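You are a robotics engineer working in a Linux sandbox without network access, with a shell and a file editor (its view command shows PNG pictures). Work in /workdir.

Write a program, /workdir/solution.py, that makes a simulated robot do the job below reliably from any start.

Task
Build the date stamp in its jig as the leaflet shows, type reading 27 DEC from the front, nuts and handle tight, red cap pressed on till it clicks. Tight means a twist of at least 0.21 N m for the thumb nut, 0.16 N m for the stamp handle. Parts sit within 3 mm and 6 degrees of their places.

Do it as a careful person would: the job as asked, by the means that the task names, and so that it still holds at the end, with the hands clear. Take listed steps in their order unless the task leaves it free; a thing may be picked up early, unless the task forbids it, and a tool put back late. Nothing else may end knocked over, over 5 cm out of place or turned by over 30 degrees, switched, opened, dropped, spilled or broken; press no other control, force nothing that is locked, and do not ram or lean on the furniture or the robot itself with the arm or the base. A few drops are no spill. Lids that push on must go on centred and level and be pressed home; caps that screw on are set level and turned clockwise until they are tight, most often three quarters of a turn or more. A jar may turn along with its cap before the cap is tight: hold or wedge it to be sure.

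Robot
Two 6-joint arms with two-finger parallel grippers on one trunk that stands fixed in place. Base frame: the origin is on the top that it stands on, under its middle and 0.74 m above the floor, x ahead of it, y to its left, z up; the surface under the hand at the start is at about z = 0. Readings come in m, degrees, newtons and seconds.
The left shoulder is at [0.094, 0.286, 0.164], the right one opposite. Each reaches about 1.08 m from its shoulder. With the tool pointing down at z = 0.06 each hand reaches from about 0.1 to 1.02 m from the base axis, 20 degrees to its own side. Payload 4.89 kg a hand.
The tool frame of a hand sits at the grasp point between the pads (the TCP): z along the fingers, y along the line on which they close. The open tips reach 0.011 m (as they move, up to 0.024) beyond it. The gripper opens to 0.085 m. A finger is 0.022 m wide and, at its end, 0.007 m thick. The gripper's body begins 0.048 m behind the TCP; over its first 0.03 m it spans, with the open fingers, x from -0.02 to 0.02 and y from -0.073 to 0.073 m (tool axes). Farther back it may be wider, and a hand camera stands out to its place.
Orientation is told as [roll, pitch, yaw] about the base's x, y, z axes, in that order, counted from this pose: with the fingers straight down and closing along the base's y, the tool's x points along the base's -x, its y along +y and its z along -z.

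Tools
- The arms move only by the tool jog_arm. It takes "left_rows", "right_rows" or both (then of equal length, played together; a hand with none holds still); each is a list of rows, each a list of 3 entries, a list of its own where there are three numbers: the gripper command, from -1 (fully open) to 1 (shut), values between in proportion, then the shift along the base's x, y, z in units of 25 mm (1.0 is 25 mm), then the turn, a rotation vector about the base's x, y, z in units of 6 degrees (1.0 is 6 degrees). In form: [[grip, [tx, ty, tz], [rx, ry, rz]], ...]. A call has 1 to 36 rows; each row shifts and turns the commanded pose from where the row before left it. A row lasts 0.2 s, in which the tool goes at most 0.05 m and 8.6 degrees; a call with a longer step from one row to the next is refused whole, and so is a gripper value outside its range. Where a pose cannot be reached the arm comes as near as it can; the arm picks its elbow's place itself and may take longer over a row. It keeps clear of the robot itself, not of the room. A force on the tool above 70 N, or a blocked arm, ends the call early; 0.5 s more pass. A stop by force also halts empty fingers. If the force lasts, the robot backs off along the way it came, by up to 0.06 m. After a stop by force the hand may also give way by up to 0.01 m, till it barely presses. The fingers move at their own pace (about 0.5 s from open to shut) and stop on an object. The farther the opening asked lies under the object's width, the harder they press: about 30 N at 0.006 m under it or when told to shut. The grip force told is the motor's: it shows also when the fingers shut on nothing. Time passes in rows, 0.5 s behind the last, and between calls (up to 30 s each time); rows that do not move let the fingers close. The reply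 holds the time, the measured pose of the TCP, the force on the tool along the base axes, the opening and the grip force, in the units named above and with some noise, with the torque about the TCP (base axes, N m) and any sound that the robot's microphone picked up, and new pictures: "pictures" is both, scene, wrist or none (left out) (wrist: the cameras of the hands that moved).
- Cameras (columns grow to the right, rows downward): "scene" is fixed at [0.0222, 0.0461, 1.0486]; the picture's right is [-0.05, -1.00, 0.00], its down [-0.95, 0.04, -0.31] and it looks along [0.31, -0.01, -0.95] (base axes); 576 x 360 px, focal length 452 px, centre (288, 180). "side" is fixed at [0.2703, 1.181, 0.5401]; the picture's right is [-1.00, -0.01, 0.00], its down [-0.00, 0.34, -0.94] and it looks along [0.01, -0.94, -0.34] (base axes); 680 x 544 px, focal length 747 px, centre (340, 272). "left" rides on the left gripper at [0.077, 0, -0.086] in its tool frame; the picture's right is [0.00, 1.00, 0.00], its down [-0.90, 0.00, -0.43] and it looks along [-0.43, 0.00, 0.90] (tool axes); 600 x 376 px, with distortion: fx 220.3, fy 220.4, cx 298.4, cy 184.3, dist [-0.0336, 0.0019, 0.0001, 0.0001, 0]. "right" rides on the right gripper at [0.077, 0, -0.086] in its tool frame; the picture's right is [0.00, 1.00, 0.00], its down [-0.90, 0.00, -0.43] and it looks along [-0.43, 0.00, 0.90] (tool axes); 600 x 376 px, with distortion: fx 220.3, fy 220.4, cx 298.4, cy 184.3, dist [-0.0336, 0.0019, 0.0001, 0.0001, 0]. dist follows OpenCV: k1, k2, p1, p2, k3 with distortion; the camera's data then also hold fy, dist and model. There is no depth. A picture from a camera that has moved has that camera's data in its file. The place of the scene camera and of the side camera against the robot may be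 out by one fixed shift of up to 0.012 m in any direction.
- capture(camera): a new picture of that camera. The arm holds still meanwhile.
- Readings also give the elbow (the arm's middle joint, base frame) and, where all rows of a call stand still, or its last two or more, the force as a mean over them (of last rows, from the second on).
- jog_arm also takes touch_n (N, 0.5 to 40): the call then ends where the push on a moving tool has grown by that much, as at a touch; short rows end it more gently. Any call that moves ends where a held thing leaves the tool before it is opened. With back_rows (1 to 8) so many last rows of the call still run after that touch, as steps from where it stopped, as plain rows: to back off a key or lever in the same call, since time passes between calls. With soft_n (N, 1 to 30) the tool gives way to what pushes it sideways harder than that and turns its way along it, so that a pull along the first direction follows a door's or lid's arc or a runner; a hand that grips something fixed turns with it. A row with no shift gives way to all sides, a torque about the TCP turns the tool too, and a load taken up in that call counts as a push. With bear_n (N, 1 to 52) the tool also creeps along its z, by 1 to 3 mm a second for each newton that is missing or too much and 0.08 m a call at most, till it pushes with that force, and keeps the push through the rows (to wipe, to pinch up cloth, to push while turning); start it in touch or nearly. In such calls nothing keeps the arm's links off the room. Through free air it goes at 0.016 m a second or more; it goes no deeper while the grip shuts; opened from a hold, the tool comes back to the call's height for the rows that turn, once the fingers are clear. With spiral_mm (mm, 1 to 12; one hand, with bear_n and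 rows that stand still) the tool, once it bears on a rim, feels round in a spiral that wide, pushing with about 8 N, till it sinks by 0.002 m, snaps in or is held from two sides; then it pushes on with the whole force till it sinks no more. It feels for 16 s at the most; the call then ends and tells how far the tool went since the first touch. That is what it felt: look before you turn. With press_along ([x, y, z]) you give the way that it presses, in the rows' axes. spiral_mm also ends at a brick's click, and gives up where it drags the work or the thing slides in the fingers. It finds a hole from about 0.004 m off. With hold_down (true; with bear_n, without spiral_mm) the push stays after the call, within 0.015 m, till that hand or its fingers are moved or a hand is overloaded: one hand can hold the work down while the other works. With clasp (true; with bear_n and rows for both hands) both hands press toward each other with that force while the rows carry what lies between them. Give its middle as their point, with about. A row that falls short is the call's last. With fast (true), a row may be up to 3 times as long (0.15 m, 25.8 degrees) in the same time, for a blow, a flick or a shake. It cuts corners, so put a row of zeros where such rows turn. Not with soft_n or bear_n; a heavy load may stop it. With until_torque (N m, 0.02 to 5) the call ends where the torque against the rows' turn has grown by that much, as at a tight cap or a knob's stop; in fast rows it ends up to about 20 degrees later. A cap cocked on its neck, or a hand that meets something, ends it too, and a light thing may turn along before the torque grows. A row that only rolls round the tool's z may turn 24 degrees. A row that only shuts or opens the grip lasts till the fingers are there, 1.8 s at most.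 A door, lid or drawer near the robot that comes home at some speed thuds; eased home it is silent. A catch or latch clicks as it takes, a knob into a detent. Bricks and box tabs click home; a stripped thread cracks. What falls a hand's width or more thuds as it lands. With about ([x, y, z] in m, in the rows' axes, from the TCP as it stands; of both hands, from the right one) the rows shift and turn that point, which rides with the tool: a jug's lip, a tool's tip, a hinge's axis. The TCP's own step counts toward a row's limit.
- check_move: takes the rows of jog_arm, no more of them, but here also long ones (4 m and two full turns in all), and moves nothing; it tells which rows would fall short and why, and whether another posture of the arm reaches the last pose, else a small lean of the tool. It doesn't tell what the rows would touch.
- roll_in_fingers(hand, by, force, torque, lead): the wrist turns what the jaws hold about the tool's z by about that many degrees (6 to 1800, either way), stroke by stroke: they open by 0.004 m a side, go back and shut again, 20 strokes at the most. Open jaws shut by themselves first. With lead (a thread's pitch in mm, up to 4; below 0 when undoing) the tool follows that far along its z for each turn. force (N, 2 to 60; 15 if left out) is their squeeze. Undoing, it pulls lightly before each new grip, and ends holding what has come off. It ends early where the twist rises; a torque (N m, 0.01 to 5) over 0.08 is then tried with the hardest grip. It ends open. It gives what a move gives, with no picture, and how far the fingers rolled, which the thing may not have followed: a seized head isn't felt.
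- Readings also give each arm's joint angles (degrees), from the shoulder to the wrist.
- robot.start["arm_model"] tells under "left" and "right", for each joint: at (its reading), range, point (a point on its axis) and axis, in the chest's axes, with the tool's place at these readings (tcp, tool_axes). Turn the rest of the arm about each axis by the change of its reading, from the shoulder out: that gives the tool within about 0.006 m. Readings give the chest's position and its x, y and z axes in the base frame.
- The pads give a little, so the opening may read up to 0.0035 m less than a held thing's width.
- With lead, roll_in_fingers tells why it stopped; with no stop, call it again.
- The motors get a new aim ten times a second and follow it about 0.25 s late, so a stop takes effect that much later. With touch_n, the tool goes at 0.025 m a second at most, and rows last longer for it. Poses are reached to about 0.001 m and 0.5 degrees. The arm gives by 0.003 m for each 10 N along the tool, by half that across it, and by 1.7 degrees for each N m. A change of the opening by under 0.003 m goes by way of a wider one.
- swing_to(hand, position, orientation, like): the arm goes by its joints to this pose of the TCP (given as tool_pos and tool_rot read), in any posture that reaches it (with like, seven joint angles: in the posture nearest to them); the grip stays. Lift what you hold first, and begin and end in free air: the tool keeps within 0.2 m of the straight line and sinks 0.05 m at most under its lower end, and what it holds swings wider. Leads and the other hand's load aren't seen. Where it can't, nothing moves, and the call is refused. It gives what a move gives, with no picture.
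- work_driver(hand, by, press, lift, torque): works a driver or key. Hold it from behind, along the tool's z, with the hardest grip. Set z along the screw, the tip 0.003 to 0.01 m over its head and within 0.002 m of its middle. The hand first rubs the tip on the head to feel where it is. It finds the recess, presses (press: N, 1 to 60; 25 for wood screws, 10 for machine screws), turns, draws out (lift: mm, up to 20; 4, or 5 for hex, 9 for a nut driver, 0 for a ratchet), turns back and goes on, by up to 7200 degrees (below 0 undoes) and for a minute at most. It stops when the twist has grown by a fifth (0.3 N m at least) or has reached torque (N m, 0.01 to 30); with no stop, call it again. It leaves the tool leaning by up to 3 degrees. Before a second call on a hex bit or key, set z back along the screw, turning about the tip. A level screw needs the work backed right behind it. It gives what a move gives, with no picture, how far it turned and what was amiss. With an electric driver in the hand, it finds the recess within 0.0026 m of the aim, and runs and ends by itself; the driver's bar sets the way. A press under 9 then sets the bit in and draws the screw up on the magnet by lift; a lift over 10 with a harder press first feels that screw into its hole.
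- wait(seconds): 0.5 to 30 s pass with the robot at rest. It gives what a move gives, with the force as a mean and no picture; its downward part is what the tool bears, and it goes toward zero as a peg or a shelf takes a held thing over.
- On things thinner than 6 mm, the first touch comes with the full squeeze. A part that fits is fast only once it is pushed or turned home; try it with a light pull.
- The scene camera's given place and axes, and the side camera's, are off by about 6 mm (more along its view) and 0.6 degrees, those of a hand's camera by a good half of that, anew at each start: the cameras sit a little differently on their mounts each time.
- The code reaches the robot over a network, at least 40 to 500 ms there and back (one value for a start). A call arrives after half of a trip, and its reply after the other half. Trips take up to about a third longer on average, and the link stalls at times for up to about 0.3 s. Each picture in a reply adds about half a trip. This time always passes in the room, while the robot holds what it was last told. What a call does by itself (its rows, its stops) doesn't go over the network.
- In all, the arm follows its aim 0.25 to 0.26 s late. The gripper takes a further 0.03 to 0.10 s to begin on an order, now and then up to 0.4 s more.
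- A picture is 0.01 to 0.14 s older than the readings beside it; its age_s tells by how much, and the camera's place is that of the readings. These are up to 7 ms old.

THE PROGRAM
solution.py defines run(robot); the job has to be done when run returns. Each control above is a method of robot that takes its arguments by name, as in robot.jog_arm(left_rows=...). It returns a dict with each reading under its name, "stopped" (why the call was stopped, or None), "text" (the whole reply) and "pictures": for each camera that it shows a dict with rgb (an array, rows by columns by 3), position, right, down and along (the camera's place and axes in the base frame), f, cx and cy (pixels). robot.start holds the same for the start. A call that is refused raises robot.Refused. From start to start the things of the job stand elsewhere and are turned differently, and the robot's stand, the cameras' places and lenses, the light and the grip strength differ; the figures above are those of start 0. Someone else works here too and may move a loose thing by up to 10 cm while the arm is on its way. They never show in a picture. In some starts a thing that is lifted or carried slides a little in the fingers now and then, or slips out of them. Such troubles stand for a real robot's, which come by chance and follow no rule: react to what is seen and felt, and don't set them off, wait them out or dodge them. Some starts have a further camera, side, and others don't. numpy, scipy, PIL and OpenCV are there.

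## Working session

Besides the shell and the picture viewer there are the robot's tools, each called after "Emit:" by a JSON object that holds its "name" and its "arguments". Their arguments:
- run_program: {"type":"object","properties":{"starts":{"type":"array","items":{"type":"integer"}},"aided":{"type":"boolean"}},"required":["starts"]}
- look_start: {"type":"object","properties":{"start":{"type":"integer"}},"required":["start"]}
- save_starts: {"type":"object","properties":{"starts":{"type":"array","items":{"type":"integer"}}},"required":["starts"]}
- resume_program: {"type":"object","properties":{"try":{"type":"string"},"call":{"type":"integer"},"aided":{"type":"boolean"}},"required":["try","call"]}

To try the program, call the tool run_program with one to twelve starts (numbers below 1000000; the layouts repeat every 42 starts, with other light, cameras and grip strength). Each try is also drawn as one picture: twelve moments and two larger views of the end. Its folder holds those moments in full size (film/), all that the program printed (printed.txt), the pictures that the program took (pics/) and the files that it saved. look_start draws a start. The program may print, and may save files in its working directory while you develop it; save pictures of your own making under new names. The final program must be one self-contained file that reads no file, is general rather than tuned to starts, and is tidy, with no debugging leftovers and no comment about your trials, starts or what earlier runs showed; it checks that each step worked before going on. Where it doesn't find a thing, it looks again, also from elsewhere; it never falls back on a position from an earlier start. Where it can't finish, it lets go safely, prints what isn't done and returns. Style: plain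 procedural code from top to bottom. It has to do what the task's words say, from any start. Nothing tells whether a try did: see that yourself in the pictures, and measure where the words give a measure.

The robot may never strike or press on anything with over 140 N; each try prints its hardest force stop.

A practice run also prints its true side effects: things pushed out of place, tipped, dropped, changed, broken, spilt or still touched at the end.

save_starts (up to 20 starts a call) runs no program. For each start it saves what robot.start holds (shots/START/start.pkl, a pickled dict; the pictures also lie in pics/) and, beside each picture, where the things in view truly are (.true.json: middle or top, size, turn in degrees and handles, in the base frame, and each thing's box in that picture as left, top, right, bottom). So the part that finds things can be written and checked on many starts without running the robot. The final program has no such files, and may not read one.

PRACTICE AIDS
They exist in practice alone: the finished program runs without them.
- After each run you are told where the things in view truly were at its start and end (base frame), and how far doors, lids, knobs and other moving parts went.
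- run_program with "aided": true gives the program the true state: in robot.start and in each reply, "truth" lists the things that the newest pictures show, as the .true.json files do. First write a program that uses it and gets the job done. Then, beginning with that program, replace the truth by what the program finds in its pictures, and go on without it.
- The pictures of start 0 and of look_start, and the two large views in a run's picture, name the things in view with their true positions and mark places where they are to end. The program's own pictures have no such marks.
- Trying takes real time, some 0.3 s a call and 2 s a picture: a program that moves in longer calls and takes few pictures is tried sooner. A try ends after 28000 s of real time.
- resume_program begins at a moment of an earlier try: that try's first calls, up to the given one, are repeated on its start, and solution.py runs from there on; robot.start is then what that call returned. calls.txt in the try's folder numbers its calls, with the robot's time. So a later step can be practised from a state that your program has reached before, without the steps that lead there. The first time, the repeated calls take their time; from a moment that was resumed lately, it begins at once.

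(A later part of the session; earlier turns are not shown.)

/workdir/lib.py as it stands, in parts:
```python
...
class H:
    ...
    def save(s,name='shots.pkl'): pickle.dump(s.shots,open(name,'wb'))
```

Emit:
{"name": "run_program", "arguments": {"starts": [332,333,335,336,337,364,369,380]}}

```text
start 332: the program ran to its end; ended at 1039 s after 714 calls; force stops 0; side effects: none; picture: runs/049_start332/film.png
truly, at the start (base frame, m): type block letter c middle [0.18, 0.297, 0.026], turned -90.0 degrees; type block seven middle [0.316, 0.264, 0.02], turned -18.0 degrees; type block letter e middle [0.18, 0.183, 0.026], turned -90.0 degrees; type block two middle [0.229, 0.137, 0.012], turned -79.0 degrees; type block letter d middle [0.24, 0.221, 0.026], turned -90.0 degrees; stamp top plate middle [0.316, -0.301, 0.015], turned 114.0 degrees; thumb nut middle [0.178, -0.211, 0.016], turned -177.0 degrees; thumb nut middle [0.18, -0.255, 0.016], turned -90.0 degrees; stamp handle middle [0.18, -0.315, 0.045], turned -90.0 degrees; red handle cap middle [0.19, -0.364, 0.016], turned 178.0 degrees; date stamp leaflet middle [0.491, -0.262, 0.133], turned -88.0 degrees; green staff t-shirt middle [0.457, 0.143, 0.044]; type block letter n middle [0.24, 0.259, 0.026], turned -90.0 degrees; type block five middle [0.24, 0.183, 0.026], turned -90.0 degrees
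truly, at the end (base frame, m): type block letter c middle [0.21, -0.059, 0.034], turned -90.0 degrees; type block seven middle [0.209, 0.024, 0.034], turned -90.0 degrees; type block letter e middle [0.209, -0.034, 0.034], turned -89.0 degrees; type block two middle [0.209, 0.047, 0.034], turned -90.0 degrees; type block letter d middle [0.209, -0.01, 0.034], turned -90.0 degrees; stamp top plate middle [0.21, -0.006, 0.064], turned -90.0 degrees; thumb nut middle [0.209, 0.077, 0.069], turned 14.0 degrees; thumb nut middle [0.21, -0.087, 0.069], turned 106.0 degrees; stamp handle middle [0.21, -0.006, 0.099], turned 108.0 degrees; red handle cap middle [0.21, -0.006, 0.136], turned -88.0 degrees; date stamp leaflet middle [0.491, -0.262, 0.133], turned -88.0 degrees; type block letter n middle [0.24, 0.259, 0.026], turned -90.0 degrees; stamp parts board middle [0.21, -0.285, 0.011], turned -90.0 degrees; type case middle [0.211, 0.239, 0.013], turned -90.0 degrees; green staff t-shirt middle [0.457, 0.143, 0.044]; type block five middle [0.241, 0.183, 0.026], turned -90.0 degrees
type block 2: fitted
type block 7: fitted
type block D: fitted
type block E: fitted
type block C: fitted
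top plate: fitted
left thumb nut: fitted
right thumb nut: fitted
handle: fitted
red cap: fitted

start 333: the simulator could not run this start; take another

start 335: the program ran to its end; ended at 1159 s after 846 calls; force stops 0; side effects: none; picture: runs/049_start335/film.png
truly, at the start (base frame, m): type block letter c middle [0.274, 0.262, 0.026], turned -94.0 degrees; type block seven middle [0.171, 0.07, 0.02], turned 95.0 degrees; type block letter e middle [0.265, 0.149, 0.026], turned -94.0 degrees; type block two middle [0.211, 0.253, 0.02], turned 129.0 degrees; type block letter d middle [0.328, 0.182, 0.026], turned -94.0 degrees; stamp top plate middle [0.35, -0.056, 0.011], turned 84.0 degrees; thumb nut middle [0.22, -0.222, 0.016], turned 156.0 degrees; thumb nut middle [0.23, -0.305, 0.016], turned -90.0 degrees; stamp handle middle [0.21, -0.36, 0.045], turned -47.0 degrees; red handle cap middle [0.23, -0.423, 0.016], turned -90.0 degrees; date stamp leaflet middle [0.517, -0.281, 0.133], turned -92.0 degrees; green staff t-shirt middle [0.507, 0.093, 0.044]; type block letter n middle [0.331, 0.22, 0.026], turned -94.0 degrees; type block five middle [0.325, 0.144, 0.026], turned -94.0 degrees; type case middle [0.299, 0.203, 0.013], turned -94.0 degrees; stamp parts board middle [0.26, -0.335, 0.011], turned -90.0 degrees
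truly, at the end (base frame, m): type block letter c middle [0.26, -0.108, 0.034], turned -90.0 degrees; type block seven middle [0.259, -0.025, 0.034], turned -90.0 degrees; type block letter e middle [0.26, -0.084, 0.034], turned -90.0 degrees; type block two middle [0.259, -0.002, 0.034], turned -90.0 degrees; type block letter d middle [0.259, -0.06, 0.034], turned -90.0 degrees; stamp top plate middle [0.259, -0.054, 0.064], turned 90.0 degrees; thumb nut middle [0.259, 0.027, 0.069], turned -145.0 degrees; thumb nut middle [0.26, -0.137, 0.069], turned -4.0 degrees; stamp handle middle [0.259, -0.054, 0.099], turned -129.0 degrees; red handle cap middle [0.259, -0.054, 0.136], turned -39.0 degrees; date stamp leaflet middle [0.517, -0.281, 0.133], turned -92.0 degrees; stamp parts board middle [0.26, -0.335, 0.011], turned -90.0 degrees; type block letter n middle [0.33, 0.22, 0.026], turned -94.0 degrees; type case middle [0.298, 0.203, 0.013], turned -94.0 degrees; type block one middle [0.267, 0.187, 0.026], turned -94.0 degrees; type block five middle [0.324, 0.144, 0.026], turned -94.0 degrees
type block 2: the block slipped out of the fingers; looking again
type block 2: fitted
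type block 7: fitted
type block D: fitted
type block E: fitted
type block C: fitted
top plate: the plate slipped out of the fingers; looking again
top plate: fitted
left thumb nut: fitted
right thumb nut: the nut slipped out of the fingers; looking again
right thumb nut: fitted
handle: the handle slipped out of the fingers; looking again
handle: the handle slipped out of the fingers; looking again
handle: fitted
red cap: fitted

start 336: the program ran to its end; ended at 1209 s after 845 calls; force stops 0; side effects: none; picture: runs/049_start336/film.png
truly, at the start (base frame, m): type block letter c middle [0.296, 0.345, 0.026], turned -93.0 degrees; type block seven middle [0.431, 0.27, 0.02], turned 138.0 degrees; type block letter e middle [0.29, 0.231, 0.026], turned -93.0 degrees; type block two middle [0.234, 0.059, 0.02], turned 138.0 degrees; type block letter d middle [0.352, 0.266, 0.026], turned -93.0 degrees; stamp top plate middle [0.4, -0.268, 0.02], turned 112.0 degrees; thumb nut middle [0.283, -0.116, 0.012], turned -118.0 degrees; thumb nut middle [0.28, -0.209, 0.016], turned -92.0 degrees; stamp handle middle [0.286, -0.32, 0.045], turned -42.0 degrees; red handle cap middle [0.292, -0.413, 0.008], turned -31.0 degrees; date stamp leaflet middle [0.565, -0.192, 0.133], turned -89.0 degrees; green staff t-shirt middle [0.557, 0.193, 0.044]; type block letter n middle [0.354, 0.304, 0.026], turned -93.0 degrees; type case middle [0.323, 0.287, 0.013], turned -93.0 degrees; type block five middle [0.35, 0.228, 0.026], turned -93.0 degrees; stamp parts board middle [0.309, -0.239, 0.011], turned -92.0 degrees
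truly, at the end (base frame, m): type block letter c middle [0.311, -0.008, 0.034], turned -90.0 degrees; type block seven middle [0.31, 0.074, 0.034], turned -89.0 degrees; type block letter e middle [0.311, 0.016, 0.034], turned -90.0 degrees; type block two middle [0.31, 0.098, 0.034], turned -89.0 degrees; type block letter d middle [0.311, 0.04, 0.034], turned -90.0 degrees; stamp top plate middle [0.31, 0.045, 0.064], turned -90.0 degrees; thumb nut middle [0.311, -0.037, 0.069], turned 45.0 degrees; thumb nut middle [0.31, 0.127, 0.069], turned 54.0 degrees; stamp handle middle [0.31, 0.045, 0.099], turned -175.0 degrees; red handle cap middle [0.31, 0.045, 0.136], turned 46.0 degrees; type block letter n middle [0.352, 0.304, 0.026], turned -94.0 degrees; date stamp leaflet middle [0.565, -0.192, 0.133], turned -89.0 degrees; type block one middle [0.29, 0.27, 0.026], turned -94.0 degrees; type case middle [0.321, 0.287, 0.013], turned -94.0 degrees; type block five middle [0.347, 0.229, 0.026], turned -94.0 degrees; stamp parts board middle [0.309, -0.239, 0.011], turned -92.0 degrees
type block 2: fitted
type block 7: fitted
type block D: fitted
type block E: fitted
type block C: fitted
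top plate: the plate slipped out of the fingers; looking again
top plate: fitted
left thumb nut: the fingers missed the nut; looking again
left thumb nut: the nut slipped out of the fingers; looking again
left thumb nut: fitted
right thumb nut: fitted
handle: fitted
red cap: fitted

start 337: the program ran to its end; ended at 1042 s after 596 calls; force stops 0; side effects: none; picture: runs/049_start337/film.png
truly, at the start (base frame, m): type block letter c middle [0.296, 0.344, 0.026], turned -88.0 degrees; type block seven middle [0.209, 0.185, 0.02], turned -9.0 degrees; type block letter e middle [0.3, 0.23, 0.026], turned -88.0 degrees; type block two middle [0.364, 0.385, 0.02], turned -77.0 degrees; type block letter d middle [0.359, 0.27, 0.026], turned -88.0 degrees; stamp top plate middle [0.405, -0.057, 0.011], turned -81.0 degrees; thumb nut middle [0.267, -0.118, 0.016], turned -30.0 degrees; thumb nut middle [0.278, -0.201, 0.016], turned -90.0 degrees; stamp handle middle [0.278, -0.261, 0.045], turned -90.0 degrees; red handle cap middle [0.234, -0.414, 0.008], turned -63.0 degrees; date stamp leaflet middle [0.582, -0.268, 0.133], turned -96.0 degrees; green staff t-shirt middle [0.557, 0.193, 0.044]; stamp frame middle [0.31, 0.045, 0.048], turned -90.0 degrees; blue stamp jig middle [0.31, 0.045, 0.014], turned -90.0 degrees; type block letter n middle [0.357, 0.308, 0.026], turned -88.0 degrees; stamp parts board middle [0.308, -0.231, 0.011], turned -90.0 degrees
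truly, at the end (base frame, m): type block letter c middle [0.309, -0.008, 0.034], turned -90.0 degrees; type block seven middle [0.309, 0.073, 0.034], turned -90.0 degrees; type block letter e middle [0.309, 0.015, 0.034], turned -90.0 degrees; type block two middle [0.309, 0.098, 0.034], turned -90.0 degrees; type block letter d middle [0.309, 0.039, 0.034], turned -90.0 degrees; stamp top plate middle [0.309, 0.044, 0.064], turned -90.0 degrees; thumb nut middle [0.309, 0.126, 0.069], turned -126.0 degrees; thumb nut middle [0.309, -0.038, 0.069], turned 98.0 degrees; stamp handle middle [0.309, 0.044, 0.099], turned 159.0 degrees; red handle cap middle [0.309, 0.045, 0.136], turned -48.0 degrees; type block letter n middle [0.357, 0.308, 0.026], turned -88.0 degrees; date stamp leaflet middle [0.582, -0.268, 0.133], turned -96.0 degrees; type case middle [0.327, 0.288, 0.013], turned -88.0 degrees; type block one middle [0.298, 0.268, 0.026], turned -88.0 degrees; type block five middle [0.359, 0.232, 0.026], turned -88.0 degrees; stamp parts board middle [0.308, -0.231, 0.011], turned -90.0 degrees
type block 2: fitted
type block 7: fitted
type block D: fitted
type block E: fitted
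type block C: fitted
top plate: fitted
left thumb nut: fitted
right thumb nut: fitted
handle: fitted
red cap: fitted

start 364: the program ran to its end; ended at 1199 s after 831 calls; force stops 0; side effects: none; picture: runs/049_start364/film.png
truly, at the start (base frame, m): type block letter c middle [0.18, 0.247, 0.026], turned -90.0 degrees; type block seven middle [0.272, 0.303, 0.02], turned 53.0 degrees; type block letter e middle [0.18, 0.133, 0.026], turned -90.0 degrees; type block two middle [0.333, 0.187, 0.02], turned -69.0 degrees; type block letter d middle [0.24, 0.171, 0.026], turned -90.0 degrees; stamp top plate middle [0.287, -0.018, 0.011], turned 88.0 degrees; thumb nut middle [0.161, -0.239, 0.016], turned -154.0 degrees; thumb nut middle [0.168, -0.298, 0.016], turned 58.0 degrees; stamp handle middle [0.18, -0.365, 0.045], turned -90.0 degrees; date stamp leaflet middle [0.471, -0.296, 0.133], turned -87.0 degrees; green staff t-shirt middle [0.457, 0.093, 0.044]; stamp parts board middle [0.21, -0.335, 0.011], turned -90.0 degrees
truly, at the end (base frame, m): type block letter c middle [0.211, -0.108, 0.034], turned -90.0 degrees; type block seven middle [0.21, -0.027, 0.034], turned -90.0 degrees; type block letter e middle [0.211, -0.084, 0.034], turned -89.0 degrees; type block two middle [0.209, -0.003, 0.034], turned -90.0 degrees; type block letter d middle [0.21, -0.06, 0.034], turned -90.0 degrees; stamp top plate middle [0.21, -0.056, 0.064], turned 90.0 degrees; thumb nut middle [0.21, 0.027, 0.069], turned -162.0 degrees; thumb nut middle [0.211, -0.137, 0.069], turned -97.0 degrees; stamp handle middle [0.21, -0.056, 0.099], turned 121.0 degrees; red handle cap middle [0.21, -0.056, 0.136], turned -104.0 degrees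; date stamp leaflet middle [0.471, -0.296, 0.133], turned -87.0 degrees; stamp parts board middle [0.21, -0.335, 0.011], turned -90.0 degrees; type block letter n middle [0.24, 0.209, 0.026], turned -90.0 degrees; type case middle [0.21, 0.19, 0.013], turned -90.0 degrees; type block one middle [0.18, 0.171, 0.026], turned -90.0 degrees
truly, parts that move: door lever turns from 0 (shut) to 40 (open) degrees: -0 at the start, -0 to -0 on the way, -0 at the end
type block 2: fitted
type block 7: fitted
type block D: fitted
type block E: fitted
type block C: fitted
top plate: fitted
left thumb nut: fitted
right thumb nut: fitted
handle: fitted
red cap: the cap is not where it was; looking again
red cap: no hand gets at the cap; looking again
red cap: no hand gets at the cap; looking again
red cap: fitted

start 369: the program ran to its end; ended at 949 s after 640 calls; force stops 0; side effects: none; picture: runs/049_start369/film.png
truly, at the start (base frame, m): type block letter c middle [0.285, 0.328, 0.026], turned -80.0 degrees; type block seven middle [0.241, 0.258, 0.02], turned 86.0 degrees; type block letter e middle [0.305, 0.216, 0.026], turned -80.0 degrees; type block two middle [0.102, 0.29, 0.02], turned 115.0 degrees; type block letter d middle [0.357, 0.264, 0.026], turned -80.0 degrees; stamp top plate middle [0.189, -0.117, 0.011], turned -122.0 degrees; thumb nut middle [0.28, -0.147, 0.016], turned -90.0 degrees; thumb nut middle [0.28, -0.205, 0.016], turned -90.0 degrees; stamp handle middle [0.295, -0.265, 0.045], turned 41.0 degrees; red handle cap middle [0.155, -0.349, 0.008], turned -117.0 degrees; date stamp leaflet middle [0.558, -0.183, 0.133], turned -91.0 degrees; type block letter n middle [0.351, 0.301, 0.026], turned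 -80.0 degrees; green staff t-shirt middle [0.557, 0.193, 0.044]; type block five middle [0.364, 0.226, 0.026], turned -80.0 degrees; type case middle [0.325, 0.277, 0.013], turned -80.0 degrees; stamp parts board middle [0.31, -0.235, 0.011], turned -90.0 degrees
truly, at the end (base frame, m): type block letter c middle [0.311, -0.008, 0.034], turned -90.0 degrees; type block seven middle [0.309, 0.073, 0.034], turned -90.0 degrees; type block letter e middle [0.31, 0.016, 0.034], turned -90.0 degrees; type block two middle [0.31, 0.097, 0.034], turned -90.0 degrees; type block letter d middle [0.31, 0.04, 0.034], turned -90.0 degrees; stamp top plate middle [0.31, 0.044, 0.064], turned -90.0 degrees; thumb nut middle [0.309, 0.127, 0.069], turned 10.0 degrees; thumb nut middle [0.31, -0.037, 0.069], turned 166.0 degrees; stamp handle middle [0.31, 0.044, 0.099], turned -113.0 degrees; red handle cap middle [0.31, 0.044, 0.136], turned -163.0 degrees; type block letter n middle [0.351, 0.301, 0.026], turned -80.0 degrees; date stamp leaflet middle [0.558, -0.183, 0.133], turned -91.0 degrees; type case middle [0.325, 0.277, 0.013], turned -80.0 degrees; type block one middle [0.299, 0.253, 0.026], turned -80.0 degrees; type block five middle [0.364, 0.227, 0.026], turned -80.0 degrees; stamp parts board middle [0.31, -0.235, 0.011], turned -90.0 degrees
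type block 2: fitted
type block 7: fitted
type block D: fitted
type block E: fitted
type block C: fitted
top plate: fitted
left thumb nut: fitted
right thumb nut: fitted
handle: fitted
red cap: fitted

start 380: the program ran to its end; ended at 1205 s after 749 calls; force stops 0; side effects: none; picture: runs/049_start380/film.png
truly, at the start (base frame, m): type block letter c middle [0.184, 0.242, 0.026], turned -85.0 degrees; type block seven middle [0.126, 0.11, 0.02], turned 119.0 degrees; type block letter e middle [0.194, 0.128, 0.026], turned -85.0 degrees; type block two middle [0.206, 0.312, 0.02], turned -36.0 degrees; type block letter d middle [0.251, 0.172, 0.026], turned -85.0 degrees; stamp top plate middle [0.334, -0.192, 0.011], turned 107.0 degrees; thumb nut middle [0.16, -0.234, 0.016], turned -85.0 degrees; thumb nut middle [0.165, -0.292, 0.016], turned -85.0 degrees; stamp handle middle [0.171, -0.352, 0.045], turned -85.0 degrees; red handle cap middle [0.15, -0.488, 0.008], turned 61.0 degrees; green staff t-shirt middle [0.457, 0.093, 0.044]; date stamp leaflet middle [0.501, -0.327, 0.133], turned -91.0 degrees; type block five middle [0.254, 0.134, 0.026], turned -85.0 degrees; type block letter n middle [0.247, 0.209, 0.026], turned -85.0 degrees; type case middle [0.219, 0.188, 0.013], turned -85.0 degrees; type block one middle [0.191, 0.166, 0.026], turned -85.0 degrees
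truly, at the end (base frame, m): type block letter c middle [0.211, -0.108, 0.034], turned -90.0 degrees; type block seven middle [0.21, -0.027, 0.034], turned -90.0 degrees; type block letter e middle [0.21, -0.084, 0.034], turned -90.0 degrees; type block two middle [0.21, -0.002, 0.034], turned -90.0 degrees; type block letter d middle [0.21, -0.06, 0.034], turned -90.0 degrees; stamp top plate middle [0.21, -0.055, 0.064], turned -89.0 degrees; thumb nut middle [0.21, 0.027, 0.069], turned 66.0 degrees; thumb nut middle [0.21, -0.137, 0.069], turned -168.0 degrees; stamp handle middle [0.21, -0.055, 0.099], turned 126.0 degrees; red handle cap middle [0.21, -0.055, 0.136], turned -27.0 degrees; date stamp leaflet middle [0.501, -0.327, 0.133], turned -91.0 degrees; stamp parts board middle [0.198, -0.319, 0.011], turned -85.0 degrees; type block letter n middle [0.247, 0.209, 0.026], turned -86.0 degrees; type case middle [0.218, 0.188, 0.013], turned -86.0 degrees; type block five middle [0.253, 0.133, 0.026], turned -86.0 degrees; type block one middle [0.19, 0.167, 0.026], turned -86.0 degrees
type block 2: fitted
type block 7: fitted
type block D: fitted
type block E: fitted
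type block C: fitted
top plate: fitted
left thumb nut: fitted
right thumb nut: fitted
handle: fitted
red cap: fitted
```

```bash
cd /workdir; cmp solution.py runs/049_start380/solution.py && echo "solution.py is the tested file"; ls -d runs/04[789]_*/printed.txt | wc -l; grep -l "red cap: fitted" runs/04[789]_*/printed.txt | wc -l; grep "looking again\|Stopped" runs/04[789]_*/printed.txt | sed 's#runs/##; s#/printed.txt##'; python3 - <<'E'
import glob
from PIL import Image
ims=[]
for r in ('049_start335','049_start364'):
    f=sorted(glob.glob(f'/workdir/runs/{r}/pics/*.png'))
    print(r,len(f),f[-2:]); ims+=[Image.open(x).convert('RGB') for x in f[-2:]]
w,h=ims[0].size; M=Image.new('RGB',(2*w,2*h))
for k,im in enumerate(ims): M.paste(im,(k%2*w,k//2*h))
M.save('/workdir/v/last_views.png')
E
```

```text
solution.py is the tested file
24
23
047_start319:type block 2: the block slipped out of the fingers; looking again
047_start319:red cap: the fingers missed the cap; looking again
048_start323:top plate: the fingers missed the plate; looking again
048_start329:red cap: the fingers missed the cap; looking again
049_start333:left thumb nut: the nut slipped out of the fingers; looking again
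049_start333:right thumb nut: the nut slipped out of the fingers; looking again
049_start335:type block 2: the block slipped out of the fingers; looking again
049_start335:top plate: the plate slipped out of the fingers; looking again
049_start335:right thumb nut: the nut slipped out of the fingers; looking again
049_start335:handle: the handle slipped out of the fingers; looking again
049_start335:handle: the handle slipped out of the fingers; looking again
049_start336:top plate: the plate slipped out of the fingers; looking again
049_start336:left thumb nut: the fingers missed the nut; looking again
049_start336:left thumb nut: the nut slipped out of the fingers; looking again
049_start364:red cap: the cap is not where it was; looking again
049_start364:red cap: no hand gets at the cap; looking again
049_start364:red cap: no hand gets at the cap; looking again
049_start335 159 ['/workdir/runs/049_start335/pics/894_right.png', '/workdir/runs/049_start335/pics/897_right.png']
049_start364 152 ['/workdir/runs/049_start364/pics/881_right.png', '/workdir/runs/049_start364/pics/884_right.png']
```

View /workdir/runs/049_start335/film.png

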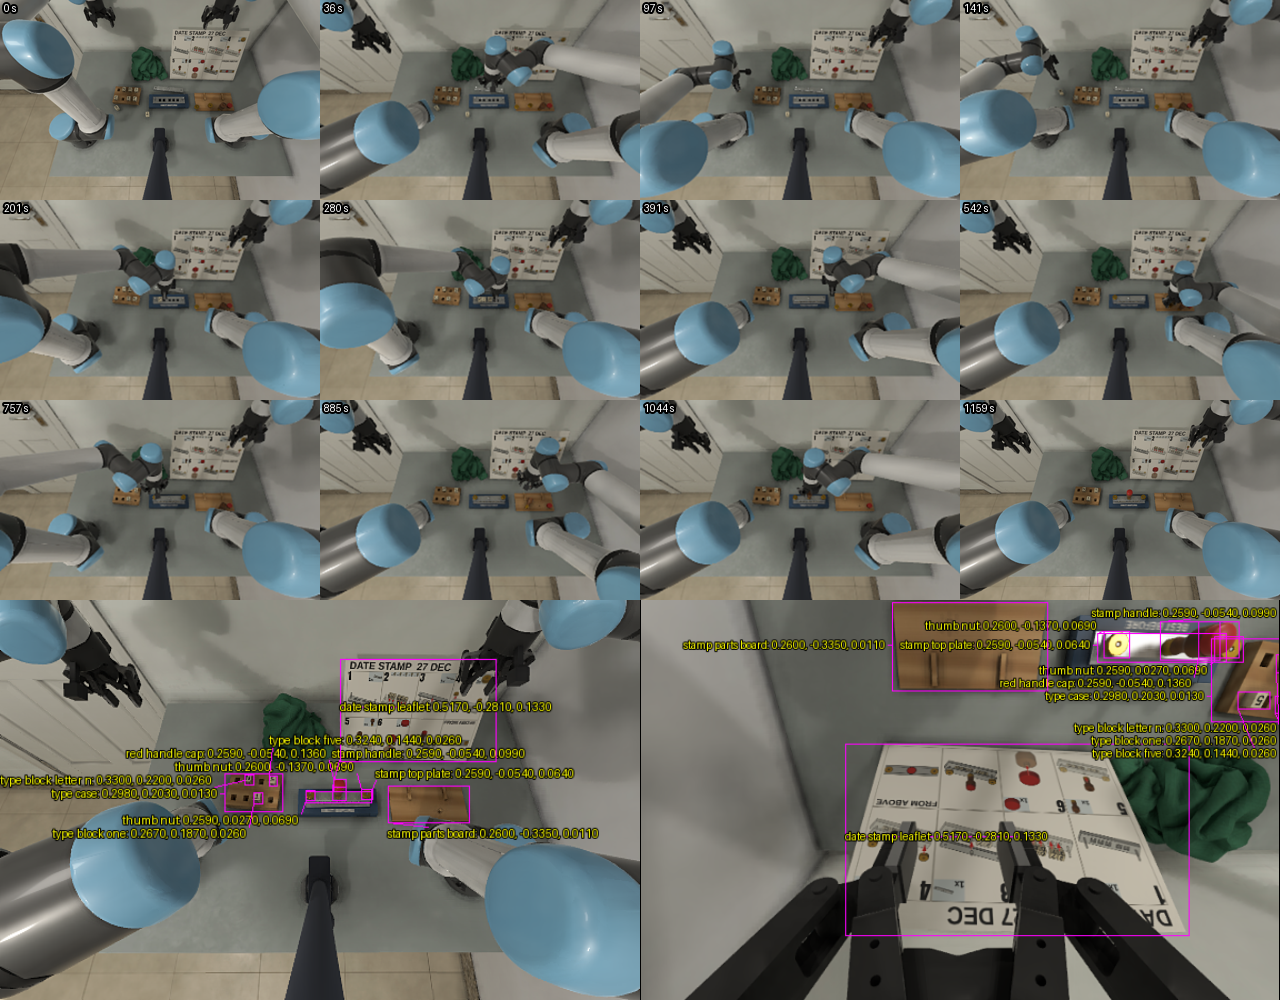

